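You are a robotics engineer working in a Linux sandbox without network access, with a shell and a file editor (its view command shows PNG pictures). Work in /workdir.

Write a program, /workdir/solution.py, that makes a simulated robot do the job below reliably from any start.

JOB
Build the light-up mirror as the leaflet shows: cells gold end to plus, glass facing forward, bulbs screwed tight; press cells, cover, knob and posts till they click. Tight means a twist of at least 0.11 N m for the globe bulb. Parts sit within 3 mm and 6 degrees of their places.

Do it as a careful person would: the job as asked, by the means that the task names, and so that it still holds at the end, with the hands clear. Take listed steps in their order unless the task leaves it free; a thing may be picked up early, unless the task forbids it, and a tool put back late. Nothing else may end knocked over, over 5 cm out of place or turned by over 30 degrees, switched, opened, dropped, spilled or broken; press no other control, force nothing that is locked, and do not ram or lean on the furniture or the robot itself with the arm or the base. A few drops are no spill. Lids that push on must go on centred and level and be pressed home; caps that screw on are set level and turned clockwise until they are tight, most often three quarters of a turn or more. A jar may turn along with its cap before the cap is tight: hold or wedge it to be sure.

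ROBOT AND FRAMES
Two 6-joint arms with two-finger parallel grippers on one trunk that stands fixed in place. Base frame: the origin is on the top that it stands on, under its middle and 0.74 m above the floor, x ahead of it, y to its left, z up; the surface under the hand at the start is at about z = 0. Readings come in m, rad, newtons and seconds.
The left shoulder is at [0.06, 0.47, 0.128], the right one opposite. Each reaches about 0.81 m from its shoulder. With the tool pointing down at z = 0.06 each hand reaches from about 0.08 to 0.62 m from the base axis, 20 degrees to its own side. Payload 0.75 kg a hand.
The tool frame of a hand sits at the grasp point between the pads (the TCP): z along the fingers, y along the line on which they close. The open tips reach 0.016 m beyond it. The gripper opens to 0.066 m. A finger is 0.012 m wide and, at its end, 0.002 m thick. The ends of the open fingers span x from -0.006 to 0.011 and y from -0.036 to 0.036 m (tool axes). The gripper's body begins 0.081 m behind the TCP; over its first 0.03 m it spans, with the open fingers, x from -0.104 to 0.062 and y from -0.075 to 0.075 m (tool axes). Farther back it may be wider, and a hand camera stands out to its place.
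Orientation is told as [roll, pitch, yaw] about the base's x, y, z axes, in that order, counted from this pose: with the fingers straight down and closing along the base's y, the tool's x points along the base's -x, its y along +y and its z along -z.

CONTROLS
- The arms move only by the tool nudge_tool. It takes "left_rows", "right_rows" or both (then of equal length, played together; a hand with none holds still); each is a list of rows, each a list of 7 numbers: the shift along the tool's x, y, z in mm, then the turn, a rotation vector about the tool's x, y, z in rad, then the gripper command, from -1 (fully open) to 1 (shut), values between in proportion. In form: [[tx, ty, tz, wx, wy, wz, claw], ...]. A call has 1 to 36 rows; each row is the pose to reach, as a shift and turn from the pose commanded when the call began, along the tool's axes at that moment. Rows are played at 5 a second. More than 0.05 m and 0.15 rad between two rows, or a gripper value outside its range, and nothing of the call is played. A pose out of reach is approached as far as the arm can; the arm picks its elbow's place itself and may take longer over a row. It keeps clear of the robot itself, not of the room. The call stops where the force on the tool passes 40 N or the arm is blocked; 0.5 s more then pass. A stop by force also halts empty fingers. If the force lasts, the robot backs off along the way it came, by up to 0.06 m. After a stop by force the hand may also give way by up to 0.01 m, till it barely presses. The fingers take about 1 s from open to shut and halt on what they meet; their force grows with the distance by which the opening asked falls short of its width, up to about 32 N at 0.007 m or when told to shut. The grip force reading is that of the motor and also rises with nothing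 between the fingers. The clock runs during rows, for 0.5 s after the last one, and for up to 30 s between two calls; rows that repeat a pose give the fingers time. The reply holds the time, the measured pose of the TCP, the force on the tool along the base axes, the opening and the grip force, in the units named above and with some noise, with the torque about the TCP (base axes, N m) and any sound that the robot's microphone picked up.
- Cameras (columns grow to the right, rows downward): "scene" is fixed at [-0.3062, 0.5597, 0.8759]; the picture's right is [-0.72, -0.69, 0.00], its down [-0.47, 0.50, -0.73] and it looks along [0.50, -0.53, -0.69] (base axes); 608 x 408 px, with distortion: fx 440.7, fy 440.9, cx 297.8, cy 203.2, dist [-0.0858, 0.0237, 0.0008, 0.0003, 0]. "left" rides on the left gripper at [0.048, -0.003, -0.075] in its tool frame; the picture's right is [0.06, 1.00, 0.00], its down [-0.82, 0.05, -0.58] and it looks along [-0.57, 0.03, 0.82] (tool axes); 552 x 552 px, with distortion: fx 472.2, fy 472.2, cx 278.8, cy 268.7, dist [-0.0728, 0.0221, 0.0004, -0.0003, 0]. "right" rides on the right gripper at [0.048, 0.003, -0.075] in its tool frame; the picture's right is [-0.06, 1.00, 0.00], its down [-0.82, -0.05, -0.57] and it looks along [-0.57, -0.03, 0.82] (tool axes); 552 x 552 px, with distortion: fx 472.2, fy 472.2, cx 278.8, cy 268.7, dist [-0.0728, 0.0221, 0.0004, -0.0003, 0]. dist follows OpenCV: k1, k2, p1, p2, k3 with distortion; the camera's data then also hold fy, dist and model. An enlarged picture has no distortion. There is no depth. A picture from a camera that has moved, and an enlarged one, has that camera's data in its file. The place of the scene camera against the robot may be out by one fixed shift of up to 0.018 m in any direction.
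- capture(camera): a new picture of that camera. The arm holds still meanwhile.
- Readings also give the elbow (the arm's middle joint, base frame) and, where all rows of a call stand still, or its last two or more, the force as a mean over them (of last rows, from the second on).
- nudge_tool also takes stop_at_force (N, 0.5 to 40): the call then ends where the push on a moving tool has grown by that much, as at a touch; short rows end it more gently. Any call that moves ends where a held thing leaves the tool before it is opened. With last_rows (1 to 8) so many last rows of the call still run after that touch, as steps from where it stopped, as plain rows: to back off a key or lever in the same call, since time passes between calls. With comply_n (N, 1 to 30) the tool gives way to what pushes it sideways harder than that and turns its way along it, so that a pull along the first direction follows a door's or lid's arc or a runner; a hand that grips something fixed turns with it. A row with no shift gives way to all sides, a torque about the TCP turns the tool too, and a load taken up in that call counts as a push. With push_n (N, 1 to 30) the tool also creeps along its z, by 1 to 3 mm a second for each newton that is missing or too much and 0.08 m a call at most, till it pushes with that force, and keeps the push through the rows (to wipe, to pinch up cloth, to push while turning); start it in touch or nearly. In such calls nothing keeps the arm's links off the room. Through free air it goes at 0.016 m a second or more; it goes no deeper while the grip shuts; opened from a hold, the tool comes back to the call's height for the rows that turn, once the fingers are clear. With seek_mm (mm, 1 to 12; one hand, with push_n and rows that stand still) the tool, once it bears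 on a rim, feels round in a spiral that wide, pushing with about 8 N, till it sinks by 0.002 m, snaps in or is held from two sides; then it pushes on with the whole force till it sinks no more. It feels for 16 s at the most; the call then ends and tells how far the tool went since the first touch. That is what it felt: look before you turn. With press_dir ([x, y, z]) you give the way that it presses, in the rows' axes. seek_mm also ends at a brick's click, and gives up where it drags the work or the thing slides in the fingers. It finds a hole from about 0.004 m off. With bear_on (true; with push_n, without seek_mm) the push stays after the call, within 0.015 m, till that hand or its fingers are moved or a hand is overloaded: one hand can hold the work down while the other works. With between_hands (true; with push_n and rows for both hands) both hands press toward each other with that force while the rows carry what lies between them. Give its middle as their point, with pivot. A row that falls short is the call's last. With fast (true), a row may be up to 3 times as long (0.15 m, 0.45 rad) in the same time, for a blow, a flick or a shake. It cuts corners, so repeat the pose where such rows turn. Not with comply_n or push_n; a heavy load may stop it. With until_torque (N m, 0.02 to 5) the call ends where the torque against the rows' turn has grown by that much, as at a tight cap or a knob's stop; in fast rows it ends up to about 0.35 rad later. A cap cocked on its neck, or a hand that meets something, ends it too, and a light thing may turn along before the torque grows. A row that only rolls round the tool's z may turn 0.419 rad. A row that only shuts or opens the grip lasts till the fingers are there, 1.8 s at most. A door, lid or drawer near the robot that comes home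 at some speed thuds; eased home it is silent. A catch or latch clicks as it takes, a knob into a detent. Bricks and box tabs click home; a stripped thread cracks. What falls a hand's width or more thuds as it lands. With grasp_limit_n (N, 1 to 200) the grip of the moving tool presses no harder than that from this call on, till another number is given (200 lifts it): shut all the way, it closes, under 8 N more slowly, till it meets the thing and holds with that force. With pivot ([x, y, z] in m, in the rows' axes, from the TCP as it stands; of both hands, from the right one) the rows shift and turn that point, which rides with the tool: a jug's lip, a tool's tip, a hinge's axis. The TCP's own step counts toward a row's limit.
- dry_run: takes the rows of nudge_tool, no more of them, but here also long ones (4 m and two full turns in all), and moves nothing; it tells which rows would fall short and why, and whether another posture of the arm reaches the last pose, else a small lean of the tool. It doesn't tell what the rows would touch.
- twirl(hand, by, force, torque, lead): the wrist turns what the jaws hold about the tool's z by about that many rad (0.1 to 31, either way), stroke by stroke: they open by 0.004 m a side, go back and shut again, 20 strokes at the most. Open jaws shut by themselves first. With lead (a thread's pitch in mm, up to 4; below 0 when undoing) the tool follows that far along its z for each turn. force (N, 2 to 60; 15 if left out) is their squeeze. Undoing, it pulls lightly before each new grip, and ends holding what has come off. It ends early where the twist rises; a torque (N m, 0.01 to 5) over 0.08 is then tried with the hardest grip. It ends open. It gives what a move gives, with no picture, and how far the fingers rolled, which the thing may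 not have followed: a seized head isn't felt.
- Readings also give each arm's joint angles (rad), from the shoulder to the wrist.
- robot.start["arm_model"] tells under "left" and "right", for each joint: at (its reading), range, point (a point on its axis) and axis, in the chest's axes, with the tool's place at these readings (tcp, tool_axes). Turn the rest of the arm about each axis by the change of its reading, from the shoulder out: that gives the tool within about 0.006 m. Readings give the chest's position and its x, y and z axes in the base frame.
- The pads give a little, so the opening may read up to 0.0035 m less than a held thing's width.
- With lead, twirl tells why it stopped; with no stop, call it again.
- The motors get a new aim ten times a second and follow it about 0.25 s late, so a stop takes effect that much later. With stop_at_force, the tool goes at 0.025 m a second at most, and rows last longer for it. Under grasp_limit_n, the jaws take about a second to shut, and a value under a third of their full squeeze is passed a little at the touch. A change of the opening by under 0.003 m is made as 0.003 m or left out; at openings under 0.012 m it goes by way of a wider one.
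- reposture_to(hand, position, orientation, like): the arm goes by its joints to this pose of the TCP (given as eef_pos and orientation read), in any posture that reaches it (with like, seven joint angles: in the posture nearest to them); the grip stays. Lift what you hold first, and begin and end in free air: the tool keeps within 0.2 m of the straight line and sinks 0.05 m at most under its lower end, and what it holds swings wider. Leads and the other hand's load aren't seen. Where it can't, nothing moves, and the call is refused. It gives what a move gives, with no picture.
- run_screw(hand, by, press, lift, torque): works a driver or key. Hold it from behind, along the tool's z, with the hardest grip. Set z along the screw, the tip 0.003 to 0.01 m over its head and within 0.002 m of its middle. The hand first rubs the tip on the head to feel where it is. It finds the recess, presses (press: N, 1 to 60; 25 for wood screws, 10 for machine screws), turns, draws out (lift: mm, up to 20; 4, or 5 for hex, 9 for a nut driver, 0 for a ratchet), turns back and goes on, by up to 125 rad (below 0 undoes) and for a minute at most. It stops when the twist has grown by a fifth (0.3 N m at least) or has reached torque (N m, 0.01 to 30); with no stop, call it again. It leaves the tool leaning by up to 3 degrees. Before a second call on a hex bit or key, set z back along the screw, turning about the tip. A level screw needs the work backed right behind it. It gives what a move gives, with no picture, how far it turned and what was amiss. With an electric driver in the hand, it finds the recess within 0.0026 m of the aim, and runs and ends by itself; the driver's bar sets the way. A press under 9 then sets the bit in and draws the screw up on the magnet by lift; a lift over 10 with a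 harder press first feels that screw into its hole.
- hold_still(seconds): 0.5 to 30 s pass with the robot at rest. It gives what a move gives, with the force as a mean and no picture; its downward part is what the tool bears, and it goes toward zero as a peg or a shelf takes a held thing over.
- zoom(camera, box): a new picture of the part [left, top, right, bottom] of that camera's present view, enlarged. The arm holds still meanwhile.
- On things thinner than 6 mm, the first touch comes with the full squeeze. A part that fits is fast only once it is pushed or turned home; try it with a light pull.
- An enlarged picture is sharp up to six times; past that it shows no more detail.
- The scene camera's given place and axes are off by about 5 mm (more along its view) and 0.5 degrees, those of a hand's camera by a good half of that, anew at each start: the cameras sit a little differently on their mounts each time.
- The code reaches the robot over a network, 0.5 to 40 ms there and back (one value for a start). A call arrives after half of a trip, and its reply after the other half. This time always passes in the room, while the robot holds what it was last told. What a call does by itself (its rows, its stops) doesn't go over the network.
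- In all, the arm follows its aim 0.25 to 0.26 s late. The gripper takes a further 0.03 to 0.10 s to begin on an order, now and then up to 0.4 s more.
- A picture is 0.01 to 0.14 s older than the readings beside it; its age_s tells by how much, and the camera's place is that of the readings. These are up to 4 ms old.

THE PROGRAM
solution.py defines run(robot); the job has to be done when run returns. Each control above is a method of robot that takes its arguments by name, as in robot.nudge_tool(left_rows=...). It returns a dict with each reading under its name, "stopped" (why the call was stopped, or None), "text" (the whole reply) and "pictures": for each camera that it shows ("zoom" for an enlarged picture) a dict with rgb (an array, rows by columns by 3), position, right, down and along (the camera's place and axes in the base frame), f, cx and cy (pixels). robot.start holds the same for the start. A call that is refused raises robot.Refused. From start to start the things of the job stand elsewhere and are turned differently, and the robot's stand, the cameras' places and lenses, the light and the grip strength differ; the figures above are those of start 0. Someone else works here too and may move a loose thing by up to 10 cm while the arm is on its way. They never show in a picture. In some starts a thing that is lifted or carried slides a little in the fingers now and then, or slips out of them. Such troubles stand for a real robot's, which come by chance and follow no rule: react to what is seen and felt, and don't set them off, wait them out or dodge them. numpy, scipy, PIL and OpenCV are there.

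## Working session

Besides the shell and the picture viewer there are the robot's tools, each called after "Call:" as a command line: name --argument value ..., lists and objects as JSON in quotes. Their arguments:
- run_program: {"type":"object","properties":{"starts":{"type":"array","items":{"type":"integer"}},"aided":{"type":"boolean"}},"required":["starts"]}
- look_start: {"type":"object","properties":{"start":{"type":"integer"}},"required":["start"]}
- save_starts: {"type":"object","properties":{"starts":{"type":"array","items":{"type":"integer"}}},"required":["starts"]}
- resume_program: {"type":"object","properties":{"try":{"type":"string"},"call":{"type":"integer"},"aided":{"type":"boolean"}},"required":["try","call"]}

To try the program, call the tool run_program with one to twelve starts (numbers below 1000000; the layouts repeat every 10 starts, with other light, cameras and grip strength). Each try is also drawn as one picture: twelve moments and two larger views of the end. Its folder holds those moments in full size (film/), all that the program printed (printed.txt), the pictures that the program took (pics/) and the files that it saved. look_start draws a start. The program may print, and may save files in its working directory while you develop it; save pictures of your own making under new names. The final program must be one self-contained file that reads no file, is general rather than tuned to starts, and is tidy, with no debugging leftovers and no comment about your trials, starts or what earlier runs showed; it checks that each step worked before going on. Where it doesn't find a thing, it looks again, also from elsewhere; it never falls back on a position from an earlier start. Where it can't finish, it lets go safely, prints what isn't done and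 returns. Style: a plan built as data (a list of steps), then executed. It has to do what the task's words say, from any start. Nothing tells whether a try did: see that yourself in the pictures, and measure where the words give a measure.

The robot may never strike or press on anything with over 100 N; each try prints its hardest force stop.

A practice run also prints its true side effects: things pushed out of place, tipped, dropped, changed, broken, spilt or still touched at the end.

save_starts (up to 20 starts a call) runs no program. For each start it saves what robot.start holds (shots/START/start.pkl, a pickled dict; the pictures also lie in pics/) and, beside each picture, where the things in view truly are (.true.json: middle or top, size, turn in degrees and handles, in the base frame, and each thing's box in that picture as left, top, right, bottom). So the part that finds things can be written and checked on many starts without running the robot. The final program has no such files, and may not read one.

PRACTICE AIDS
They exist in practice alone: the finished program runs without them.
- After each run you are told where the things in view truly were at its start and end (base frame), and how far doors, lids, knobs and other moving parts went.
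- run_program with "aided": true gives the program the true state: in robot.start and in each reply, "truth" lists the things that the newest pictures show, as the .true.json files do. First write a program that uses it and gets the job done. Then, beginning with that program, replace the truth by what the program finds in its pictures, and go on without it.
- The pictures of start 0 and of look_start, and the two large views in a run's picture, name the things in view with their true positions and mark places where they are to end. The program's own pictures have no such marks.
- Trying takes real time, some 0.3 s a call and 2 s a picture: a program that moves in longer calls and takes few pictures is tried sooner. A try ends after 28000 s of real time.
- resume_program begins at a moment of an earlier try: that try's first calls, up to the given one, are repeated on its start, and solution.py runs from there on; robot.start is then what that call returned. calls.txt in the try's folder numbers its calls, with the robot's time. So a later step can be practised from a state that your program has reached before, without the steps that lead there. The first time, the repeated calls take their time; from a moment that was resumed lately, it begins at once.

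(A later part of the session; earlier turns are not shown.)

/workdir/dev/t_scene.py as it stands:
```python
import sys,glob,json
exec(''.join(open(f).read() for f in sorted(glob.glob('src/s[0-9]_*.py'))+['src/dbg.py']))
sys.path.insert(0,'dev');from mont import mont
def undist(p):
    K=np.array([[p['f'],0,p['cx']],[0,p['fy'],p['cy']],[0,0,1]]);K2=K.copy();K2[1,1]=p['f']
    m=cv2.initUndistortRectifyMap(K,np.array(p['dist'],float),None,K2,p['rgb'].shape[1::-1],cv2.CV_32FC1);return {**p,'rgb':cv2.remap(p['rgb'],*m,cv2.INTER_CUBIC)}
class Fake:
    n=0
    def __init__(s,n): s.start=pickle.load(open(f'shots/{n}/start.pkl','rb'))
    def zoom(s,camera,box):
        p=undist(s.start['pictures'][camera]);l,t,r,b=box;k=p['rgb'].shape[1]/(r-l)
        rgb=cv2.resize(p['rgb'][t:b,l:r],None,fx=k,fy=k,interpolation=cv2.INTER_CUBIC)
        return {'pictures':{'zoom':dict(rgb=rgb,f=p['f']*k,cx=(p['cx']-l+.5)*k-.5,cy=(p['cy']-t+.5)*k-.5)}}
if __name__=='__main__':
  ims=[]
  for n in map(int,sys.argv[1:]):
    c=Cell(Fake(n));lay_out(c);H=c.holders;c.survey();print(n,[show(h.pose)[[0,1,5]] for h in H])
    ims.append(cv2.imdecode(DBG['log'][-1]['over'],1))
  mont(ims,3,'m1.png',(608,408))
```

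```bash
cd /workdir && sed -n 1,340p src/s5_job.py
```

```text
# ---------------------------------------------------------------- the plan

@dataclass(frozen=True)
class Kind:
    """How a kind of part is held and fitted."""
    holds: tuple            # the points that the fingers may close on, the best first
    width: float            # how wide the part is there
    lift: float             # how far it must rise to leave its tray
    depth: float            # how far above its seat it first meets what takes it
    marks: tuple            # the points of it that must find their way in
    shy: float = 3.0        # how far above its seat it may stop before it is pressed
    play: float = 0.8       # how far the marks may be off for a try
    headings: tuple = (90, -90)
    turns: tuple = (0,)     # turns about z that leave the part the same
    deep: float = 0.0       # how far the middle of the pads goes past the point that they close on
    room: tuple = (9, 7)    # how far each finger stands off it on taking it and at the seat
    askew: float = 90.0     # by how many degrees it may lean as it is put in

    @cached_property
    def grasps(self):
        """Poses of the tool in the part's frame, each with a cost."""
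        return [(1.5 * rank, pointing(hold, heading, lean) @ pose(Z * self.deep - PADS))
                for (rank, hold), lean, heading in product(enumerate(self.holds), LEANS, self.headings)]


ROUND, FOOT = tuple(range(0, 360, 30)), ((0, 0, 0),)
KINDS = {
    "cell": Kind(((0, 0, 0), (0, 18, 0), (0, -18, 0)), 18, 25, 23, ((0, -32, 0), (0, 32, 0)), 7, deep=-4, room=(9, 2)),
    "cover": Kind(((0, 0, 18),), 12, 20, 6, ((0, -40, 0), (0, 40, 0)), turns=(0, 180)),
    "knob": Kind(((0, 0, 8),), 26, 25, 11, FOOT, headings=ROUND, deep=-3),
    "post": Kind(((0, 0, 122), (0, 0, 80)), 22, 35, 24, FOOT, 6, headings=(90, -90, 0, 180), turns=(0, 180)),
    "mirror": Kind(((0, 0, 97),), 6, 35, 131, ((0, -92, 0), (0, 92, 0)), play=1.2),
    "rail": Kind(((0, 0, 14), (0, 50, 14), (0, -50, 14)), 32, 20, 11, ((0, -100, 0), (0, 100, 0)), turns=(0, 180)),
    "bulb": Kind(((0, 0, 40.5),), 33, 35, 7.5, FOOT, 4, headings=ROUND, turns=ROUND, deep=7.5, askew=5),
    "magnifier": Kind(((0, 0, 70.2),), 56, 35, 24, FOOT, headings=(0, 180), deep=12, room=(5, 5)),
}
LEANS = (0, 10, 18, 26, -15, -25, 35, -35, 45, -45, 55, -55, 65, -65, 90, -90, 135, -135, 180)


@dataclass(frozen=True)
class Step:
    action: str             # "press" till it clicks, "set" in, or "screw" tight
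    part: str
    host: str
    seat: tuple             # where the part ends, in its host's frame


PLAN = [
    Step("press", "cell", "plinth", (-9.5, 62, 15)),
    Step("press", "cell", "plinth", (-40.5, 62, 15)),
    Step("press", "cover", "plinth", (-25, 62, 24)),
    Step("press", "knob", "plinth", (-30, -30, 30.5)),
    Step("press", "post", "plinth", (45, -100, 6)),
    Step("press", "post", "plinth", (45, 100, 6)),
    Step("set", "mirror", "plinth", (45, 0, 30)),
    Step("set", "rail", "plinth", (45, 0, 150.2)),
    *[Step(action, "bulb", "rail", (0, y, z))
      for y in (93, 31, -31, -93) for action, z in (("set", 23.5), ("screw", 15.4))],
    Step("set", "magnifier", "plinth", (-30, -92, 6)),
]


def lay_out(cell):
    """Puts the kit into the cell: the plinth, and the parts as they come in their two trays."""
    snug, lying = spread((0.6, 0.6, 0.15), (0.4, 0.4, 0.8)), spread((1, 1, 0.15), (0.2, 0.2, 1))
    plinth = cell.add("plinth", plinth_shape())
    small, large = cell.add("bulb tray", tray_shape()), cell.add("frame tray", tray_shape(half_y=88, top=24))
    for y in (43, -43):
        cell.add("cell", cell_shape(), small, pose((-14, y, 31)), lying)
    cell.add("cover", cover_shape(), small, pose((-88, 35, 22)), lying)
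    cell.add("knob", knob_shape(), small, pose((-88, -55, 22)), lying)
    for x in (45, 105):
        for y in (40, -40):
            cell.add("bulb", bulb_shape(), small, pose((x, y, 6)), snug)
    for x in (85, -85):
        cell.add("post", post_shape(), large, pose((x, 0, 6)), snug)
    cell.add("mirror", mirror_shape(), large, pose((0, 62, 6), Z * 90 * DEG), snug)
    cell.add("rail", rail_shape(), large, pose((0, -62, 24), Z * 90 * DEG), lying)
    cell.add("magnifier", magnifier_shape(), large, pose((0, 0, 6), Z * 90 * DEG), snug)
    cell.holders = [plinth, small, large]


# ---------------------------------------------------------------- doing a step

@dataclass
class Way:
    """A way to take a part somewhere."""
    cost: float
    arm: Arm
    grasp: np.ndarray       # the tool's pose in the part's frame
    opening: float
    end: np.ndarray


def fingertip(tool):
    """The height of the lowest corner of the fingertips."""
    return apply(tool, TIPS)[2] - 6 * abs(tool[2, 0])


def slant(tool):
    """How awkward it is that the fingers do not point straight down."""
    sway, down = abs(tool[2, 1]), min(1, -tool[2, 2])
    return 3 * np.arccos(down) + 6 * sway if sway < 0.55 and down > 0.4 else np.inf


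def strain(arm, tool, rise, gap):
    """How awkward it is for an arm to come down by rise to that pose of its tool."""
    if (low := arm.solve(tool, margin=0.08)) is None or (high := arm.solve(raised(tool, rise), low, 0.08)) is None:
        return np.inf
    if (gaps := np.array([gap(low), gap(high)])).min() < -0.5:
        return np.inf
    return slant(tool) + abs(low[5]) / 2 + (12 - gaps).clip(0).sum() / 8 + 2 * max(0, 0.9 - high[2])


GRIPPED = spread(1, (0.5, 1, 0.7))      # how a part may shift as the pads close on it
LET_GO = spread(1, 1)
GLOBE = (0, 0, 40.5)
STROKE = 2.8        # rad of one turn of the wrist
TWIST = 0.35        # N m that a bulb must take; 0.11 are asked for
TRIES = 9


class Fitting:
    """One part's way to its seat."""

    def __init__(self, cell, action, part, host, seat):
        self.cell, self.vision, self.kind = cell, cell.vision, KINDS[part.name]
        self.action, self.part, self.host, self.seat = action, part, host, seat
        self.depth, self.turns, self.askew = self.kind.depth, self.kind.turns, self.kind.askew
        self.arm = self.grasp = self.home = None
        self.finished, self.upright, self.tries, self.failed = False, True, 0, []

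    @property
    def done(self):
        return self.finished and self.part.parent is self.host and self.over_seat

    @property
    def over_seat(self):
        return norm(self.misses()[:, :2], axis=1).max() < 12

    @property
    def seated(self):
        return norm(self.misses()[:, :2], axis=1).max() < 4 and abs(self.misses()[:, 2]).max() < max(4, self.kind.shy)

    @property
    def held(self):
        return self.arm is not None and self.part.parent is self.arm

    @property
    def gripped(self):
        return self.arm.width > max(1.2, self.kind.width / 2)

    def attempt(self):
        """Goes on from where the part is now."""
        self.tries += 1
        try:
            if self.tries > 1:
                self.recover()
            if self.action != "screw":
                self.bring()
            elif self.over_seat:
                self.screw()
            else:
                raise Trouble("it is not in its socket")
        except Lost:
            raise
        except (Trouble, self.cell.robot.Refused) as trouble:
            note(traceback.format_exc())
            print(f"{self.part.name}: {trouble}")
        if self.tries >= TRIES and not self.done:
            raise Trouble(f"the {self.part.name} cannot be fitted")

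    def bring(self):
        if self.held and not self.choose_seat():
            self.put_back()
        if not self.held and not self.seated:
            if not (way := self.way_to_seat(self.part.pose)):
                if not self.rearrange():
                    self.shove()
                return
            self.seat, self.upright = inverse(self.host.pose) @ way.end, True
            self.fetch(way)
        if self.held:
            self.insert()
            if self.action == "press":
                self.arm.bear_down(self.part.pose[:3, 3], lambda: self.clicked() or self.height() < -1.2)
            self.release()
        if self.part.parent is not self.host:
            self.part.hang(self.host, self.part.pose, LET_GO)
        if self.action == "press" and not self.clicked():
            self.push_home()
        self.finished = True
        self.cell.heard.clear()

    def recover(self):
        """Finds out, after a trouble, where the part and its host are."""
        self.free_hand()
        self.cell.find(self.host if self.held else self.part, not self.held)

    def free_hand(self):
        """Lifts the part clear, or takes the fingers off it if it is in its seat or no longer between them."""
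        arm, part = self.arm, self.part
        if self.held:
            arm.grip(0)
            if self.gripped and not self.seated:
                self.lift()
                return
            part.hang(self.host if self.gripped else self.cell.table, part.pose, LET_GO)
            part.known = self.gripped
        if arm is not None and norm(arm.pose[:3, 3] - part.middle) < 120:
            if arm.width > 1.2:
                arm.grip(max(arm.width, self.kind.width + 2 * self.kind.room[1]))
            with suppress(NoWay):
                arm.rise(35)
            arm.grip(OPEN)

    def abandon(self):
        self.free_hand()
        if self.held:
            self.put_back()

    def put_back(self):
        """Puts the part back where it came from."""
        back = Fitting(self.cell, "set", self.part, *self.home)
        back.arm, back.grasp, back.home, back.depth = self.arm, self.grasp, self.home, self.kind.lift - 15
        back.turns, back.askew = (0,), 90
        back.choose_seat()
        try:
            back.insert()
        except NoWay:
            raise
        except Trouble:
            back.descend()
        back.let_go(self.part.pose, LET_GO)

    # taking

    def spares(self, grasp):
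        """Whether the hand, behind its fingers, stays clear of the part."""
        centres, radii = apply(grasp, HAND_BALLS[:, :3]), HAND_BALLS[:, 3]
        return all((solid.gap(centres) > radii).all() for solid in self.part.shape.solids)

    def grasps(self, place):
        """The tool poses that hold the part where it has that pose, clear of what it lies on, each with a cost."""
        floor = apply(place, self.part.shape.corners())[:, 2].min() + 1.5
        for cost, grasp in self.kind.grasps:
            if slant(tool := place @ grasp) < np.inf and self.spares(grasp):
                tool = tool @ pose(Z * max(0, floor - fingertip(tool)) / tool[2, 2])
                same = sum(abs(apply(tool - other, AROUND)).max() < 9 for other in self.failed)
                alike = sum(norm(apply(tool - other, PALM)) < 12 for other in self.failed)
                if same < 2:
                    yield cost + same + 0.6 * alike, tool

    def best_way(self, place, ends, rise):
        """The least awkward way to take the part from place and lower it by rise to one of these poses, or None.
        The more a pose is turned from the first, the more it costs."""
        kind, cell, motion = self.kind, self.cell, ends[0] @ inverse(place)
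        grasps = [(cost + slant(tool) + slant(motion @ tool), cost, tool) for cost, tool in self.grasps(place)]
        turning = [0.6 * norm(rotation_vector(inverse(end) @ ends[0])) for end in ends]
        nested = any(norm((host.pose @ nest - place)[:3, 3]) < 12 for host, nest in cell.nests[self.part.name])
        for (room, tips), arm in product(((kind.room[0], True), (3, not nested)), cell.nearest_arms(place)):
            best = Way(np.inf, arm, None, kind.width + 2 * room, None)
            at_start = cell.gauge(arm, [self.part], best.opening, alone=True, tips=tips)
            at_end = cell.gauge(arm, [self.part], kind.width + 4, alone=True, tips=False)
            for least, cost, tool in sorted(grasps, key=first):
                if least < best.cost and (cost := cost + strain(arm, tool, kind.lift + 10, at_start)) < best.cost:
                    grasp = inverse(place) @ tool
                    for end, extra in zip(ends, turning):
                        if (total := cost + strain(arm, end @ grasp, rise, at_end) + extra) < best.cost:
                            best.cost, best.grasp, best.end = total, grasp, end
            if best.cost < np.inf:
                return best
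        return None

    def way_to_seat(self, place):
        ends = [self.host.pose @ self.seat @ turned(Z, turn * DEG) for turn in self.turns]
        return self.best_way(place, ends, self.depth + 40)

    def rearrange(self):
        """Lays the part down in a place from which there is a way to its seat. Tells whether it could."""
        part, offers = self.part, []
        if not self.best_way(part.pose, [part.pose], 0):
            return False
        for holder, place in islice(self.cell.free_places(part), 200):
            if (way := self.best_way(part.pose, [place], 40)) and (onward := self.way_to_seat(place)):
                offers.append((way.cost + 2 * onward.cost, way, holder))
            if len(offers) == 6:
                break
        if offers:
            _, way, holder = min(offers, key=first)
            note("rearrange", len(offers), holder.name, show(way.end))
            self.fetch(way)
            self.home = holder, inverse(holder.pose) @ way.end
            self.put_back()
        return bool(offers)

    def shoves(self):
        """Ways to push the part, with shut fingers, along what it lies on to where it has more room."""
        cell, part = self.cell, self.part
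        points, floor = apply(part.pose, part.shape.outline(AFAR)[0][::4]), cell.heights(part.middle[None])[0]
        distances = cell.clearance([part, cell.holder_under(part.middle)])
        gaps = {arm: cell.gauge(arm, [part], 0, alone=True) for arm in cell.arms}
        lengths = np.arange(0, 200, 10)
        for along in circle(0, 1, Z, 48)[0]:
            rooms = np.array([distances(points + along * length).min() for length in lengths])
            free = np.minimum.accumulate(rooms) > min(0, rooms[0]) - 2
            free &= (lengths > 20) & (rooms > 12) & (cell.heights(part.middle + np.outer(lengths, along)) <= floor)
            costs = np.where(free, lengths / 40 + (30 - rooms).clip(0) / 4, np.inf)
            ahead, aside = ((points - part.middle) @ axis for axis in (along, np.cross(Z, along)))
            behind = part.middle + along * (ahead[abs(aside) < 14].min(initial=0) - 12)
            behind[2] = max(floor + 3, part.middle[2] - 2)
            for arm, heading, lean in product(cell.arms, ROUND, (0, 25)) if free.any() else ():
                tool = pointing(behind, heading, lean) @ pose(-TIPS)
                path = [pose(along * share * (lengths[costs.argmin()] + 8)) @ tool for share in (0, 0.5, 1)]
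                yield costs.min() + sum(strain(arm, stop, 40, gaps[arm]) for stop in path), arm, path[0], path[-1]

    def shove(self):
        cost, arm, start, end = min(self.shoves(), key=first, default=(np.inf, None, None, None))
        if cost == np.inf:
            raise Trouble("no grasp is within reach")
        note("shove", cost, arm.side, show(start), show(end))
        self.arm, motion = arm, end @ inverse(start)
        self.cell.withdraw(self.cell.other(arm))
        arm.grip(0)
        arm.travel(raised(start, 50))
        arm.steady(raised(start, 36), 1.5)
        arm.rise(start[2, 3] - arm.pose[2, 3], 4)
        self.part.known = False
        arm.slide(motion @ arm.pose_at(arm.aim), 3)
        self.part.hang(self.part.parent, motion @ self.part.pose, FLAT)
        arm.rise(50)
        arm.grip(OPEN)

    def headroom(self, tool):
        """How far the tool must rise for its fingertips to be clear above the part."""
        return apply(self.part.pose, self.part.shape.corners())[:, 2].max() - fingertip(tool) + 6

    def close_in(self, opening):
```

```bash
cd /workdir && sed -n 340,650p src/s5_job.py
```

```text
    def close_in(self, opening):
        """Brings the open fingers round the part."""
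        part, arm = self.part, self.arm

        def above(height):
            return raised(part.pose @ self.grasp, height)
        top = self.headroom(above(0))
        self.cell.withdraw(self.cell.other(arm))
        arm.grip(OPEN)
        arm.travel(above(top + 25))
        part.loosen(spread((1, 1, 0), (0, 0, 0.4)), pose(part.middle))
        sight = self.vision.follow(self.vision.snap(arm.camera), part, pose(part.middle))[part]
        if not sight.good or (sight.quality < 0.45 and self.tries == 1):
            raise Trouble("it is not as it was")
        arm.grip(opening)
        for _ in range(3):
            arm.steady(above(top), 1.0)
            if not self.vision.look(arm.camera, part.middle, 150)[part].good:
                raise Trouble("it is not where it was")
            note("fetch miss", arm.pose[:3, 3] - above(top)[:3, 3])
            if norm((arm.pose - above(top))[:2, 3]) < 1.3:
                break
        arm.rise(above(0)[2, 3] - arm.pose[2, 3], 4)
        note("at grasp", arm.pose[:3, 3] - above(0)[:3, 3])
        if arm.pose[2, 3] > above(0)[2, 3] + 2:
            arm.rise(above(0)[2, 3] - arm.pose[2, 3], 2)
        if norm((arm.pose - above(0))[:3, 3]) > 4.5:
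            raise Trouble("the fingers did not get round it")

    def take(self, force=200):
        self.arm.grip(0, force)
        if not 0.8 * self.kind.width - 1 < self.arm.width < self.kind.width + 2.5:
            raise Trouble("the fingers missed it")

    def fetch(self, way):
        part, self.arm, self.grasp = self.part, way.arm, way.grasp
        note("grasp", way.arm.side, f"{np.arccos(-(part.pose @ way.grasp)[2, 2].clip(-1)) / DEG:.0f}/{np.arccos(-(way.end @ way.grasp)[2, 2].clip(-1)) / DEG:.0f}", way.cost, way.opening, show(way.grasp), show(self.seat))
        self.failed.append(part.pose @ way.grasp)
        self.close_in(way.opening)
        self.take()
        self.failed.pop()
        if part.parent in self.cell.holders:
            part.parent.loosen(FLAT / 2)
        if not self.over_seat:
            self.home = part.parent, inverse(part.parent.pose) @ part.pose
        part.hang(self.arm, part.pose, GRIPPED * (1 if self.tries == 1 else 2.5), self.arm.pads)
        self.lift()
        self.check_hold(self.arm.camera)

    def lift(self):
        """Lifts the part clear of its seat, or of whatever else it stands in."""
        if self.over_seat:
            height = self.depth + 10 - self.height()
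        else:
            holder, place = self.home
            height = self.kind.lift + (holder.pose @ place - self.part.pose)[2, 3]
        if height > 0:
            self.arm.rise(height)

    def check_hold(self, camera, focus=None, span=None):
        """Looks how the part sits between the pads now."""
        part, arm = self.part, self.arm
        if not self.gripped:
            raise Trouble("it slipped out of the fingers")
        picture = self.vision.snap(camera, focus, span)
        part.loosen(SLIDE * (0.7, 1.5, 1, 1, 1, 0.8), arm.pads)
        sights = self.vision.fit(picture) if camera is arm.camera else self.vision.follow(picture, part, arm.pads)
        note("held", arm.width, show(inverse(part.pose) @ arm.pose @ inverse(self.grasp)))
        return sights

    # putting in

    def above_seat(self, height):
        """The tool pose that holds the part that high above its seat: upright, or else with the hand as it took it."""
        seat, tool = self.host.pose @ self.seat, inverse(self.part.pose) @ self.arm.pose
        if self.upright:
            return raised(seat @ tool, height)
        misses = apply(seat @ self.grasp @ inverse(tool), self.kind.marks) - apply(seat, self.kind.marks)
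        return pose(-np.r_[misses[:, :2].mean(0), misses[:, 2].min() - height]) @ seat @ self.grasp

    def choose_seat(self):
        """Finds a turn of the seat that can be reached with the part as it sits in the fingers now."""
        gap, seat = self.cell.gauge(self.arm, [self.part], alone=True, tips=False), self.seat
        may_lean = (self.grasp @ inverse(self.arm.pose) @ self.part.pose)[2, 2] > np.cos(self.askew * DEG)
        for self.upright, turn in product((True, False) if may_lean else (True,), self.turns):
            self.seat = seat @ turned(Z, turn * DEG)
            if strain(self.arm, self.above_seat(0), self.depth + 25, lambda joints: gap(joints) + 2) < np.inf:
                return True
        self.seat = seat
        return False

    def misses(self):
        """How far each of the part's marks is from where it belongs."""
        return apply(self.part.pose, self.kind.marks) - apply(self.host.pose @ self.seat, self.kind.marks)

    def height(self):
        return self.misses()[:, 2].max()

    def watch(self, height):
        """Lets the free hand's camera see the part's marks, at about that height, against the host."""
        camera, place = self.cell.other(self.arm).camera, raised(self.host.pose @ self.seat, height + 6)
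        length = norm(self.kind.marks[0])
        views = [(place[:3, 3], 90 + length)] if length < 50 else [(mark, 90) for mark in apply(place, self.kind.marks)]
        return [self.vision.look(camera, *view) for view in views]

    def oversee(self):
        """Makes sure, with the free hand's camera, of the part in the hand and of its host."""
        camera, place = self.cell.other(self.arm).camera, (self.host.pose @ self.seat)[:3, 3] + Z * (self.depth + 10)
        sights = self.check_hold(camera, place, 220 + norm(self.kind.marks[0]))
        if sights[self.host].length > 150 and not sights[self.host].good and self.tries < 5:
            raise Trouble(f"the {self.host.name} is not where it was")

    def viewpoints(self):
        """Takes the free hand from one place to the next from which it sees the seat."""
        target = (self.host.pose @ self.seat)[:3, 3] + Z * (self.depth + 10)
        others = [self.arm.solve(self.above_seat(height)) for height in (0, self.depth + 30)]
        others = [joints for joints in others if joints is not None]
        for _ in range(2):
            for _ in self.cell.tour(self.cell.other(self.arm), target, [self.part], 6, others=others):
                self.oversee()
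                self.watch(self.height())
                yield

    def insert(self):
        """Tries, from ever other views and in the end a little off the aim, till the part goes down into its seat."""
        kind, arm = self.kind, self.arm
        arm.travel(self.above_seat(self.depth + 25))
        self.check_hold(arm.camera)
        self.vision.look(self.cell.scene, self.part.middle, 260)
        viewpoints = self.viewpoints()
        next(viewpoints, None)
        arm.settle(self.above_seat(self.depth + 10))
        self.cell.heard.clear()
        for attempt in range(10):
            next(viewpoints, None)
            probe = 0.3 * max(0, attempt - 3) * np.array([np.cos(2.4 * attempt), np.sin(2.4 * attempt), 0])
            for _ in range(3):
                marks = apply(inverse(arm.pose) @ self.part.pose, kind.marks)
                arm.steady(pose(probe) @ self.above_seat(self.depth + 3), kind.play, marks)
                self.part.loosen(spread(0.2, 0.15), arm.pads)
                self.watch(self.depth)
                note("hover", self.misses().ravel())
                if norm((self.misses() - probe)[:, :2], axis=1).max() < kind.play + 0.3:
                    break
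            freely = self.descend()
            self.host.loosen(FLAT * (self.host is not self.cell.table))
            if self.clicked():
                return
            self.oversee()
            note("lowered", self.misses().ravel())
            if self.height() < kind.shy + 2.5 * freely:
                return
            self.lift()
            if not self.choose_seat():
                break
        raise Trouble("it would not go in")

    def descend(self):
        """Lowers the part bit by bit, till it is at its seat or held up. Tells whether it got there freely."""
        while (height := self.misses()[:, 2].mean()) > 0.8 and not self.clicked():
            inside = height < self.depth - 8
            if self.arm.bearing() > (11 if inside else 7):
                break
            self.arm.rise(-min(height + 1, 14 if inside and self.arm.bearing() < 4 else 6), 3.5)
            note("  down", self.misses().ravel(), self.arm.bearing(), self.cell.heard)
        freely = self.arm.bearing() < 4
        self.arm.ease()
        return freely

    def heard(self, *words):
        return any(word in sound for sound in self.cell.heard for word in words)

    def clicked(self):
        return self.action == "press" and self.heard("snap", "click")

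    def push_home(self):
        """Presses the part home from above, with shut fingers."""
        arm, top = self.arm, apply(self.part.pose, Z * self.part.shape.corners()[:, 2].max())
        gap = self.cell.gauge(arm, [self.part], 0, alone=True, tips=False)
        tools = [pointing(top, heading, lean) @ pose(-TIPS) for heading in ROUND for lean in (0, 10, 20)]
        tool = min(tools, key=lambda tool: strain(arm, tool, 25, gap))
        self.cell.withdraw(self.cell.other(arm))
        arm.grip(0)
        arm.travel(raised(tool, 25))
        arm.steady(raised(tool, self.kind.shy + 2), 1.5)
        arm.rise(tool[2, 3] - arm.pose[2, 3] - 1, 2)
        arm.bear_down(apply(tool, TIPS), self.clicked, 31 + 2 * self.tries)
        arm.rise(25)
        arm.grip(OPEN)
        if not self.clicked():
            raise Trouble("it did not click")
        self.part.hang(self.host, self.host.pose @ self.seat, LET_GO / 2)

    def let_go(self, place, deviation):
        """Opens the fingers, draws them off the part and looks at it."""
        part, arm = self.part, self.arm
        part.hang(self.host, place, deviation)
        for thing in {self.host, self.cell.holders[0]} - {self.cell.table}:
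            thing.loosen(FLAT / 3)
        arm.grip(self.kind.width + 2 * self.kind.room[1])
        arm.rise(self.headroom(arm.pose) + 10)
        arm.grip(OPEN)
        return self.vision.look(arm.camera)

    def release(self):
        sights = [self.let_go(self.host.pose @ self.seat, LET_GO), *self.watch(0)]
        note("left", show(inverse(self.host.pose @ self.seat) @ self.part.pose))
        seen = self.seated and any(sight[self.part].good for sight in sights)
        if not self.clicked() and (self.heard("thud") or not seen):
            raise Trouble("it did not stay in its seat")

    # screwing

    def screw(self):
        """Turns the part, stroke by stroke and following it down, till it takes a twist of TWIST."""
        part = self.part
        self.arm = arm = self.cell.nearest_arms(part.pose)[0]
        outward = np.arctan2(*(part.pose[:3, 3] - arm.pivots[0])[1::-1]) / DEG
        self.grasp = inverse(part.pose) @ pointing(apply(part.pose, GLOBE) + Z * 4, outward)
        self.close_in(self.kind.width + 2 * self.kind.room[0])
        to_go = self.height() + 1
        part.loosen(spread((0, 0, 3), 0))
        arm.roll(-STROKE / 2)
        for stroke in range(12):
            self.take(16)
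            free = arm.roll(STROKE, np.clip(to_go - 1.3 * stroke, 0, 1.3), 0.1, until_torque=0.15)
            note(tell(self, "stroke"))
            if not free:
                break
            arm.grip(self.kind.width + 9)
            arm.roll(-STROKE)
        self.take()
        tight = not free and arm.twist(TWIST)
        note(tell(self, f"tight {tight}"))
        sight = self.let_go(raised(self.host.pose @ self.seat, 2), spread((0.5, 0.5, 3), 1))[part]
        note("screwed", show(inverse(self.host.pose @ self.seat) @ part.pose))
        self.finished = tight and sight.good and self.height() < 4
        if not self.finished:
            raise Trouble("it is not yet tight")


# ---------------------------------------------------------------- doing the job

def learn(cell, arm):
    """Lets a hand learn its errors by seeing the holders from several sides. Tells how well the views agree."""
    plinth, *trays = cell.holders
    tray, matches = min(trays, key=lambda t: norm(t.pose[:3, 3] - arm.pivots[0])), []
    cell.calibrate(arm)
    for holder, count, distances in ((plinth, 1, (330, 290)), (plinth, 3, (230, 280)), (tray, 2, (310, 360))):
        for _ in cell.tour(arm, apply(holder.pose, Z * 30), [holder], count, distances, (45, 60, 75), 45):
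            matches.append(cell.pin(cell.vision.snap(arm.camera), holder))
    note("learnt", arm.side, np.array(matches), arm.offsets.error / DEG, arm.base.error, arm.camera.link.error * (1, 1, 1, 57, 57, 57), "cast", np.median(arm.camera.casts, 0), np.median(cell.scene.casts, 0))
    cell.withdraw(arm)
    return np.mean(sorted(matches)[:3])


def get_bearings(cell):
    """Finds the holders, and has each arm learn its errors."""
    plinth = cell.holders[0]
    cell.survey()
    leaflet = [(x, y, z) for x, z in ((160, 0), (400, 0), (400, 275), (285, 275)) for y in (-220, 220)]
    cell.backdrop = [(plinth.pose, Solid(leaflet))]
    for arm in cell.arms:
        for needed in (0.7, 0.65, 0):
            undo = cell.vision.remember(plinth)
            if learn(cell, arm) > needed:
                break
            undo()


def assign(cell):
    """Gives each step of the plan its part; a step that screws works on the part of the step before."""
    stock, fittings = list(cell.things), []
    for step in PLAN:
        part = fittings[-1].part if step.action == "screw" else stock.pop([t.name for t in stock].index(step.part))
        host = next(t for t in cell.things if t.name == step.host)
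        fittings.append(Fitting(cell, step.action, part, host, pose(step.seat)))
        cell.nests[step.part].append((host, pose(step.seat)))
    return fittings


def work_through(fittings):
    """Always works on the first step that is not done."""
    while not all(fitting.done for fitting in fittings):
        for fitting in fittings:
            fitting.finished = fitting.done
        next(fitting for fitting in fittings if not fitting.finished).attempt()


def clear_hands(cell, fittings):
    """Puts back what is still held, and takes both hands away from the work."""
    moves = [fitting.abandon for fitting in fittings if fitting.tries and not fitting.done]
    for move in moves + [partial(cell.withdraw, arm) for arm in cell.arms]:
        try:
            move()
        except (Trouble, cell.robot.Refused) as trouble:
            print("on leaving:", trouble)


def run(robot):
    cell = Cell(robot)
    lay_out(cell)
    fittings = assign(cell)
    try:
        get_bearings(cell)
        work_through(fittings)
    except (Trouble, robot.Refused) as trouble:
        print("giving up:", trouble)
    clear_hands(cell, fittings)
    left = [f"{fitting.action} {fitting.part.name}" for fitting in fittings if not fitting.done]
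    print("not done: " + ", ".join(left) if left else "the mirror is built")
```

```bash
cd /workdir && cat dev/t_slip.py dev/t_slip2.py; cp /tmp/final_v11.py final_v11_backup.txt
```

```text
# harness: scan for a slide of the held part, on logged pictures
exec(open('dev/t_scene.py').read().split("if __name__")[0])
cell=Cell(Fake(20)); lay_out(cell); V=cell.vision
Arm.pose=property(lambda s:s.fixed)
def load(e):
    todo=list(e['things']); held=None
    for t in cell.things: t.known=False
    for name,p,good,parent in todo:
        t=next(t for t in cell.things if t.name==name and not t.known); t.known=True; t.parent=None; t.link.anchor=p
        if parent in('left','right'): held=(t,parent,good)
    for a,(p,w,j) in zip(cell.arms,e['arms']): a.fixed,a.width,a.joints=p,w,j
    cam={'scene':cell.scene,'left':cell.arms[0].camera,'right':cell.arms[1].camera}[e['cam']]; cam.parent=None; cam.link.anchor=e['pose']
    return held,Picture(cam,dict(rgb=cv2.imdecode(e['raw'],1),f=e['f'],cx=e['c'][0],cy=e['c'][1]))
def profile(picture,thing,drops):
    S=[]
    for drop in drops:
        place=raised(thing.pose,-drop); mask=V.visible(picture,thing,place)[0]
        if mask.sum()<8: S.append((0,0)); continue
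        points,pixels,normals,lengths=V.trace(picture,thing,place,mask)
        scale=picture.focal/norm(points-picture.camera.pose[:3,3],axis=1)
        moved=abs(V._gradient(picture,points,normals)[:,2])
        offsets,strengths=picture.edges(pixels,normals,4)
        hits=((abs(offsets)<np.maximum(1.3,0.65*moved)[:,None])&(strengths>0)).any(1)
        w=lengths*(moved>0.35*scale)
        S.append((w@hits,w.sum()))
    return np.array(S)
if __name__=='__main__':
    R=[];g=np.random.default_rng(0)
    for run in sys.argv[2:]:
        last={}
        for e in pickle.load(open(f'runs/{run}/log.pkl','rb')):
            if e['what'] or not any(t[3] in('left','right') for t in e['things']): continue
            held,pic=load(e); t,side,good=held
            kind='own' if e['cam']==side else e['cam'][0]=='s' and 'scene' or 'other'
            if kind=='scene' or (kind=='other' and e['f']>1000): continue
            last[e['tag'],kind]=last.get((e['tag'],kind),0)+1
            if last[e['tag'],kind]>2: continue
            t.link.anchor=pose(g.normal(0,1,3)*(0.5,0.5,0.3))@t.link.anchor
            R.append((run,e['n'],t.name,kind,good,profile(pic,t,np.arange(-26,27))))
    pickle.dump(R,open(sys.argv[1],'wb'))
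import pickle,numpy as np,sys,collections
R=pickle.load(open('/tmp/slipA.pkl','rb'))+pickle.load(open('/tmp/slipB.pkl','rb'))
def decide(P,d,alpha,tau,lo):
    S=P[:,0]-alpha*P[:,1]; idx=np.arange(26-d-1,min(53,26-d+27)); s=S[idx]; k=s.argmax()
    here=s[:4].max(); share=P[idx[k],0]/max(P[idx[k],1],1)
    return (k-1) if k>=4 and s[k]-here>tau*P[idx[k],1]+10 and share>lo else 0
for alpha,tau,lo in((0.5,0.15,0.6),(0.5,0.25,0.6),(0.35,0.2,0.6),(0.5,0.2,0.7)):
    print(alpha,tau,lo)
    for name in('cell','cover','knob','post','mirror','rail','bulb','magnifier'):
        o=f'{name:10}'
        for kind in('own','other'):
            Q=[r[5] for r in R if r[2]==name and r[3]==kind]
            fp=sum(decide(P,0,alpha,tau,lo)>0 for P in Q); o+=f' | {kind} n={len(Q):3} fp={fp:2} '
            for d in(5,10,20,24):
                D=np.array([decide(P,d,alpha,tau,lo) for P in Q]); o+=f' {(abs(D-d)<=2.5).mean()*100:3.0f}/{((D>0)&(abs(D-d)>2.5)).mean()*100:<2.0f}'
        print(o)
```

```bash
cd /workdir && rm final_v11_backup.txt; cp /tmp/final_v11.py solution.py; cat src/s4_cell.py; cat src/dbg.py | head -80; ls runs/032 runs/032/* | head -40
```

```text
# ---------------------------------------------------------------- the work cell

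WORK_AREA = np.array([200.0, 0, 25]), (140, 400)    # middle and half size of the table within reach
POLE = np.array([(0, 0, z, 52) for z in (0, 50)] + [(-0.4 * k, 0, 80 + k, 42) for k in range(0, 500, 40)])
FLAT = spread((1, 1, 0), (0, 0, 0.4))               # how well a thing on the table stays put
HOLDER_TURNS = np.arange(-36, 37, 4) * DEG


def over(holder, points):
    """Whether each point lies over a holder."""
    return holder.shape.solids[0].gap(apply(inverse(holder.pose), points * (1, 1, 0))) < 1


class Cell:
    """The robot and the things round it."""

    def __init__(self, robot):
        self.robot, self.belief = robot, Belief()
        self.arms = [Arm(self, side) for side in ("left", "right")]
        self.scene = Camera(self.belief, "scene", robot.start["pictures"]["scene"], None, np.eye(4), spread(11, 0.5))
        self.table = Thing(self.belief, "table", None)
        self.things, self.holders, self.backdrop, self.heard = [], [], [], []
        self.nests = defaultdict(list)      # for each kind of part, the hosts and places that are made for it
        self.vision, self.chance, self.resting = Vision(self), np.random.default_rng(0), True

    def call(self, control, **arguments):
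        reply = getattr(self.robot, control)(**arguments)
        if control != "zoom":
            self.resting = False
            for arm in self.arms:
                arm.read(reply)
                if reply["stopped"]:
                    arm.lose_track()
        if reply.get("heard"):
            self.heard.append(reply["heard"])
        return reply

    def come_to_rest(self):
        """Waits till the arms have ceased to sway, so that their readings go with the next picture."""
        for _ in range(0 if self.resting else 4):
            before = [arm.joints for arm in self.arms]
            self.call("hold_still", seconds=0.5)
            sway = max(arm.span(joints, arm.joints) for arm, joints in zip(self.arms, before))
            self.resting = sway < 0.45
            if sway < 1.2:
                break

    def add(self, name, shape, parent=None, place=np.eye(4), deviation=FLAT):
        self.things.append(Thing(self.belief, name, shape, parent, place, deviation))
        self.nests[name].append((parent, place))
        return self.things[-1]

    def other(self, arm):
        return self.arms[1 - self.arms.index(arm)]

    def nearest_arms(self, place):
        return sorted(self.arms, key=lambda arm: norm(arm.pivots[0] - place[:3, 3]))

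    def contents(self, holder):
        return [thing for thing in self.things if thing.parent is holder]

    def family(self, thing):
        """A thing with all that rests in it."""
        return [thing] + [member for part in self.contents(thing) for member in self.family(part)]

    # keeping clear

    def clearance(self, ignore, more=()):
        """A function that tells about how far each of some points is from the things, the trunk and more balls."""
        balls = np.vstack([POLE, *(arm.foot for arm in self.arms), *more])
        solids = [(t.pose, solid) for t in self.things if t.known and t not in ignore for solid in t.shape.solids]
        faces = [solid.faces @ inverse(place) for place, solid in solids + self.backdrop] + [[(0, 0, 0, np.inf)]]
        firsts, faces = np.cumsum([0] + [len(f) for f in faces[:-1]]), np.vstack(faces)

        def distances(points):
            to_solids = np.maximum.reduceat(points @ faces[:, :3].T + faces[:, 3], firsts, axis=1).min(1)
            return np.minimum(to_solids, (cdist(points, balls[:, :3]) - balls[:, 3]).min(1))
        return distances

    def gauge(self, arm, ignore=(), opening=None, others=(), alone=False, tips=True):
        """A function that tells, for joints of the arm, the least gap between it (with its load) and all else."""
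        load, other = self.contents(arm), self.other(arm)
        postures = () if alone else (other.joints, *others)
        distances = self.clearance([*load, *ignore], [other.balls(joints) + (0, 0, 0, 10) for joints in postures])
        carried = [apply(inverse(arm.pose) @ t.pose, t.shape.outline(AFAR)[0][::9]) for t in load if t not in ignore]
        carried = np.vstack(carried + [np.zeros((0, 3))])

        def gap(joints):
            balls = arm.balls(joints, opening, tips)
            if len(carried):
                balls = np.vstack([balls, np.c_[apply(arm.pose_at(joints), carried), np.zeros(len(carried))]])
            return (np.minimum(distances(balls[:, :3]), balls[:, 2]) - balls[:, 3]).min()
        return gap

    def route(self, arm, goal, margin):
        """Stops, in joints, of a way to goal that keeps that margin from everything, except near its ends; or None."""
        gap = self.gauge(arm)
        start = arm.aim
        least = [min(margin, gap(end) - 1.5) for end in (start, goal)]

        def clear(a, b):
            count = int(arm.span(a, b) / (margin / 2)) + 2
            for joints in self.chance.permutation(np.linspace(a, b, count)):
                needed = min(low + margin * arm.span(end, joints) / 150 for end, low in zip((start, goal), least))
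                if gap(joints) < min(margin, needed):
                    return False
            return True

        def exits(end):
            """Joints, above and nearer to the shoulder, that can be reached straight from end."""
            m = arm.pose_at(end)
            inward = (arm.pivots[0] - m[:3, 3]) * (1, 1, 0)
            shifts = [Z * up + inward * share for up in (15, 45, 90, 140, 200) for share in (0, 0.12, 0.3)]
            found = [arm.solve(pose(shift) @ m, end) for shift in shifts]
            return [end] + [joints for joints in found if joints is not None and clear(end, joints)]

        if gap(goal) < -3:
            return None
        if clear(start, goal):
            return [goal]
        ups, downs = exits(start), exits(goal)
        ways = [[up, down] for up in ups for down in downs]
        for scatter in (0.1, 0.2, 0.3, 0.4, 0.5):
            for way in sorted(ways, key=lambda w: sum(map(arm.span, [start, *w], [*w, goal]))):
                if all(map(clear, way, way[1:])):
                    return [*way, goal]
            ways = []
            for _ in range(80):
                up, down = self.chance.choice(ups), self.chance.choice(downs)
                between = up + (down - up) * self.chance.uniform(0, 1, 6)
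                between += self.chance.normal(0, scatter, 6) * (1, 1, 1, 0, 1, 0)
                ways += [[up, between, down]] if arm.allows(between, 0.05) else []
        return None

    def withdraw(self, arm):
        """Takes an arm to its own side, out of the other's way."""
        side = np.sign(arm.pivots[0, 1])
        rest = pointing(arm.pivots[0] * (1, 1, 0) + (230, -side * 90, 290), -side * 35)
        if norm(arm.pose[:3, 3] - rest[:3, 3]) > 40:
            arm.travel(rest)

    # looking

    def view(self, arm, target, bearing, elevation, distance):
        """The tool pose from which the arm's camera sees target, looking towards bearing and down by elevation."""
        forward = pose(turn=Z * bearing * DEG)[:3, :3] @ (np.cos(elevation * DEG), 0, -np.sin(elevation * DEG))
        tool = pointing((0, 0, 0), bearing, 90 - elevation - 33)
        return pose(target - forward * distance - apply(tool, arm.camera.link.anchor[:3, 3])) @ tool

    def tour(self, arm, target, things, count, distances=(170, 215, 270), elevations=(20, 35, 50, 65), margin=22,
             others=()):
        """Takes the arm to well separated places from which it sees most of the things near target; yields at each."""
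        gap = self.gauge(arm, others=others)
        points = np.vstack([target] + [apply(t.pose, t.shape.outline(AFAR)[0]) for t in things])
        points = points[np.argsort(norm(points - target, axis=1))[:len(points) // 2 + 1:3]]
        bodies = [(t.pose, t.shape.solids) for t in self.things if t.known and t not in things]
        bodies += self.other(arm).bodies(arm.camera)
        outward = np.arctan2(*(target - arm.pivots[0])[1::-1]) / DEG
        offers = []
        for bearing in outward + np.arange(-75, 76, 15):
            for elevation in elevations:
                for distance in distances:
                    tool = self.view(arm, target, bearing, elevation, distance)
                    joints = arm.solve(tool, margin=0.1)
                    room = 0 if joints is None or joints[4] < 0.35 or abs(joints[5]) > 1.8 else gap(joints)
                    if room < margin:
                        continue
                    eye = (tool @ arm.camera.link.anchor)[:3, 3]
                    merit = (0.05 + unhidden(eye, points, bodies).mean()) * (distances[0] / distance) ** 0.8
                    merit *= (1 - abs(elevation - elevations[1]) / 150) * min(1, room / 50) ** 0.4
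                    offers.append((merit, unit(eye - target), tool))
                    break
        seen = []
        while offers and len(seen) < count:
            offers.sort(key=lambda offer: offer[0] * min([1.0] + [norm(offer[1] - direction) for direction in seen]))
            _, direction, tool = offers.pop()
            try:
                arm.travel(tool, (22,))
            except NoWay:
                continue
            seen.append(direction)
            yield

    def calibrate(self, arm):
        """Finds how the hand's camera sits against the fingers: the best match from many first guesses."""
        views, results, fingers = [], [], arm.fingers
        for opening in (36, OPEN):
            arm.grip(opening)
            views.append((self.vision.snap(arm.camera), finger_shape(arm.width)))
        undo = self.vision.remember(fingers)
        while len(results) < 300 and not any(match > 1.95 for match, _ in results):
            guess, match = self.belief.mean.copy(), 0
            guess[arm.camera.link.at] = self.chance.normal(0, MOUNT * 1.2)
            for picture, shape in views:
                fingers.shape = shape
                match += self.vision.fit(picture, [fingers], guess, 7)[fingers].edges
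                guess = None
            results.append((match, self.vision.remember(fingers)))
            note(DBG.setdefault("cal", []).append((match, arm.camera.link.error[:3].copy())))
            undo()
        max(results, key=first)[1]()
        note("calibration", calsum())

    def pin(self, picture, holder):
        """Fits a picture of a holder, and searches if the nearest match is poor. Tells how well it matches."""
        undo = self.vision.remember(holder)
        sight = self.vision.fit(picture)[holder]
        if sight.edges < 0.8:
            undo()
            self.vision.acquire(picture, self.family(holder), holder.pose, 70, np.arange(-12, 13, 3) * DEG, 3)
            sight = self.vision.fit(picture)[holder]
        if sight.edges > 0.7:
            self.vision.balance(picture, holder)
        return sight.edges

    def survey(self):
        """Finds the holders and what is in them from afar, or else by going over the table with a hand's camera."""
        middle, reach = WORK_AREA
        for camera in chain([self.scene], *(self.sweep(middle + Y * y) for y in (250, -250, 0))):
            picture = self.vision.snap(camera, *((middle, 700) if camera is self.scene else ()))
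            for holder in self.holders:
                if not holder.known:
                    holder.hang(None, pose(middle * (1, 1, 0)), FLAT)
                    self.vision.acquire(picture, self.family(holder), pose(middle), reach, HOLDER_TURNS, 5, FLAT * 30)
                    if holder.known:
                        self.vision.balance(picture, holder)
            if all(holder.known for holder in self.holders):
                return
        raise Trouble("the kit is not to be seen")

    def sweep(self, target, things=(), count=2, distances=(340, 390, 290), elevations=(50, 65, 80)):
        """Takes a hand that holds nothing to places well above target, and yields its camera at each."""
        arm = min((arm for arm in self.arms if not self.contents(arm)), key=lambda arm: norm(arm.pivots[0] - target))
        if not self.contents(self.other(arm)):
            self.withdraw(self.other(arm))
        for _ in self.tour(arm, target, things, count, distances, elevations, 40):
            yield arm.camera

    def check_holder(self, holder, picture, sights):
        """Searches for a holder that the picture should show and does not. Tells whether it is found to have moved."""
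        bar = sights[holder].quality + 0.1 if sights[holder].good else 0
        if sights[holder].length < 150 or bar > 0.75:
            return False
        return self.vision.acquire(picture, self.family(holder), holder.pose, 120, HOLDER_TURNS, 5, FLAT * 30, bar) > 0

    def holder_under(self, point):
        """The holder that a point is over, or the table."""
        return next((holder for holder in self.holders if over(holder, point)), self.table)

    def heights(self, points):
        """The height of the holder or table under each point."""
        heights = np.zeros(len(points))
        for holder in self.holders:
            heights[over(holder, points)] = holder.shape.solids[0].corners[:, 2].max()
        return heights

    def free_places(self, part):
        """Poses, picked by chance, in which a part could rest clear of all else, each with what it would rest on."""
        middle, reach = WORK_AREA
        rests, outline = part.shape.rests, part.shape.outline(AFAR)[0][::9]
        distances = {holder: self.clearance([part, holder]) for holder in (self.table, *self.holders[1:])}
        for spot in middle + self.chance.uniform(-0.9, 0.9, (1500, 3)) * (*reach, 0):
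            spot[2], holder = self.heights(spot[None])[0], self.holder_under(spot)
            place = part.shape.resting(rests[self.chance.integers(len(rests))], self.chance.uniform(0, 7), spot)
            points = apply(place, outline)
            cramped = any(norm((spot - arm.pivots[0])[:2]) < 220 for arm in self.arms)
            if holder in distances and not cramped and distances[holder](points).min() > 20:
                if (self.heights(spot + 1.2 * (points - spot)) == spot[2]).all():
                    yield holder, place

    def take_stock(self, picture):
        """Fits a picture, and searches it for holders that have moved."""
        sights = self.vision.fit(picture)
        if any([self.check_holder(holder, picture, sights) for holder in self.holders]):
            sights = self.vision.fit(picture)
        return sights

    def hunt(self, part, spot):
        """Searches for a part near spot, from afar and then from close by. Gives the best match and its pose.
        A place that is made for the part wins if it matches about as well."""
        hunt, part.known = Hunt(self, part), False
        for camera in chain(self.sweep(spot, count=3), [self.scene]):
            picture = self.vision.snap(camera, *((spot, 420) if camera is self.scene else ()))
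            self.take_stock(picture)
            hunt.add(picture)
        places = hunt.refine(hunt.scan(spot, 170, 5) + hunt.nests + [part.pose])
        note("hunt", part.name, hunt.match(places[0]), [show(p) for p in places])
        part.hang(self.table, places[0], FLAT)
        part.known, spot = True, part.middle
        for camera in self.sweep(spot, [part], 4, (190, 240, 300), (35, 50, 65)):
            picture = self.vision.snap(camera, spot, 110 + 2 * norm(np.ptp(part.shape.corners(), axis=0)))
            self.vision.fit(picture, [t for t in self.things if t is not part])
            hunt.add(picture)
        nests = [nest for nest in hunt.nests if norm(apply(nest, part.shape.middle()) - spot) < 80]
        place = hunt.refine(places + hunt.scan(spot, 24, 3) + nests)[0]
        note("hunted", part.name, 0, hunt.match(place), show(place), "nests", [round(hunt.match(n), 2) for n in nests], keep_hunt(hunt, place))
        return max([(hunt.match(place), place)] + [(hunt.match(nest) + 0.03, nest) for nest in nests], key=first)

    def confirm(self, thing, spot):
        """Looks from several sides near spot till a picture shows a thing at its believed place."""
        for camera in chain(self.sweep(spot, [thing], 3), [self.scene]):
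            sight = self.take_stock(self.vision.snap(camera, *((spot, 350) if camera is self.scene else ())))[thing]
            if sight.good and sight.quality > 0.6:
                return True
        return False

    def find(self, thing, loose):
        """Makes sure of a thing's place; a loose one may lie anywhere on the table."""
        spots = [WORK_AREA[0] + (x, y, 0) for y in (-150, 150, -400, 400) for x in (-130, 110)]
        spots = sorted([thing.middle * (1, 1, 0) + Z * 25] + spots, key=lambda spot: norm((spot - thing.middle)[:2]))
        found = thing.known and self.confirm(thing, thing.middle)
        if not found and loose:
            results = []
            while spots and not any(match > 0.72 for match, _ in results):
                results.append(self.hunt(thing, spots.pop(0)))
            match, place = max(results, key=first)
            thing.hang(self.holder_under(apply(place, thing.shape.middle())), place, spread(0.7, 2))
            found = thing.known = match > 0.62
        if not found and not any(self.confirm(thing, spot) for spot in spots):
            raise Lost(f"the {thing.name} is not to be seen")
        for arm in self.arms:
            if not self.contents(arm):
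                self.withdraw(arm)


import pickle, time, os, traceback
np.set_printoptions(precision=2, suppress=True, linewidth=170)
DBG = dict(n=0, tag='', log=[], keep=False, dir='.')
def overlay(vision, picture, sights=None):
    im = picture.rgb[..., ::-1].copy()
    for t in ([t for t in vision.things if t.known] + [t for t in (sights or {}) if t not in vision.things]):
        m = vision.visible(picture, t, t.pose)[0]
        if m.sum() < 2: continue
        px = vision.trace(picture, t, t.pose, m)[1].round().astype(int)
        im[px[:, 1], px[:, 0]] = (0, 255, 0) if sights is None or sights[t].good else (0, 0, 255)
    return im if picture.camera.name == 'scene' else im[::-1, ::-1].copy()
def said(sights): return ' '.join(f'{t.name[:6]}:{s.length:.0f}/{s.edges:.2f}/{s.colour:.2f}' + ('' if s.good else '!') for t, s in sights.items() if s.length > 0)
def record(vision, picture, sights, what=''):
    DBG['n'] += 1; n = DBG['n']
    ok, jpg = cv2.imencode('.jpg', overlay(vision, picture, sights), [1, 90])
    cam = picture.camera
    DBG['log'].append(dict(n=n, tag=DBG['tag'], what=what, cam=cam.name, over=jpg, raw=cv2.imencode('.png', picture.rgb)[1] if DBG['keep'] else cv2.imencode('.jpg', picture.rgb, [1, 93])[1],
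        f=picture.focal, c=picture.centre, pose=cam.pose, text=said(sights or {}),
        things=[(t.name, t.pose, sights[t].good if sights else None, getattr(t.parent, 'name', getattr(t.parent, 'side', None))) for t in vision.things if t.known],
        arms=[(a.pose, a.width, a.joints) for a in vision.arms], truth=DBG.get('last', {}).get('truth'), call=vision.cell.robot.n))
    note(f'  #{n} {cam.name[0]} {what}', said(sights or {}))
_fit, _acq = Vision.fit, Vision.acquire
def fit_(self, picture, things=None, start=None, widest=14):
    s = _fit(self, picture, things, start, widest)
    if not DBG.get('in'): record(self, picture, s)
    return s
def acq_(self, picture, things, *a, **k):
    DBG['in'] = True; t = time.time()
    r = _acq(self, picture, things, *a, **k); DBG['in'] = False
    if r or not k.get('bar', a[5] if len(a) > 5 else 0): record(self, picture, defaultdict(Sight, {t: self.judge(picture, t) for t in things if t.known}), f'acquire {things[0].name} {r:.2f} {time.time()-t:.0f}s')
    return r
Vision.fit, Vision.acquire = fit_, acq_
_cal = Cell.calibrate
def cal_(self, arm):
    DBG['in'] = True; _cal(self, arm); DBG['in'] = False
Cell.calibrate = cal_
def calsum():
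    c = sorted(DBG.pop('cal'), key=lambda r: -r[0]); best = c[0]
    other = next((r for r in c if norm(r[1] - best[1]) > 1.5), c[-1])
    return f"{best[0]:.2f} {best[1].round(1)} x{sum(norm(r[1] - best[1]) < 0.7 for r in c)} next {other[0]:.2f} {other[1].round(1)}"
def show(m): return np.r_[m[:3, 3], rotation_vector(m) / DEG].round(1)
TXT = []
def dump():
    pickle.dump(DBG.get('calls'), open(DBG['dir'] + '/calls.pkl', 'wb'))
    pickle.dump(DBG['log'], open(DBG['dir'] + '/log.pkl', 'wb')); open(DBG['dir'] + '/dbg.txt', 'w').write('\n'.join(TXT) + '\n')
_call = Cell.call
def call_(self, control, **k):
    r = _call(self, control, **k)
    if control != 'zoom': DBG['reply'] = r
    for a in self.arms:
        if a.side + '_rows' in k and a.command is not None:
            row = k[a.side + '_rows'][-1]; _, piv, ax = a._chain(a.joints); m = a._chain(a.joints)[0]
            J = np.c_[np.cross(ax, m[:3, 3] - piv) / 1000, ax]
            DBG.setdefault('calls', []).append(dict(n=self.robot.n, tag=DBG['tag'], side=a.side, cmd=a._invert(a.command @ pose(row[:3], row[3:6]), a.joints), q=a.joints, aim=a.aim, rows=len(k[a.side + '_rows']),
                tau=J @ np.r_[r[a.side + '_ft_force'], r[a.side + '_wrist_torque']], F=r[a.side + '_ft_force'], J=J))
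    odd = {a: b for a, b in r.items() if not any(w in a for w in ('eef', 'orient', 'force', 'torque', 'width', 'joint', 'elbow', 'chest', 'clock', 'text', 'pictures', 'truth', 'arm_model', 'allow', 'so far', 'stopped in')) and b}
    if control == 'zoom': odd = {a: b for a, b in odd.items() if a == 'heard'}
    if odd: note('   !', self.robot.n, control, {a: b for a, b in odd.items() if not a.startswith('stop') or a == 'stopped'})
    return r
Cell.call = call_
_print = print
def note(*a):
    if len(a) == 1 and a[0] is None: return
    s = ' '.join(str(np.round(x, 2)) if isinstance(x, float) else str(x) for x in a); TXT.append(s.replace('array', ''))
    if DBG.get('echo'): _print(TXT[-1])
def print(*a): note('PRINT', *a); _print(*a)
class Counter:
    def __init__(self, robot, start, n): self.robot, self.start, self.n, self.Refused = robot, start, n, robot.Refused
    def __getattr__(self, name):
        def f(**k):
            self.n += 1
            DBG['last'] = getattr(self.robot, name)(**k)
            return DBG['last']
        return f
ARMKEYS = 'joints aim lag trend command drag opening adrift width'.split()
def save_state(cell, k):
    nodes = cell.things + cell.arms + [cell.table]
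    st = {a: b for a, b in cell.robot.start.items() if a != 'pictures'}ls: cannot access 'runs/032': No such file or directory
ls: cannot access 'runs/032/*': No such file or directory
```

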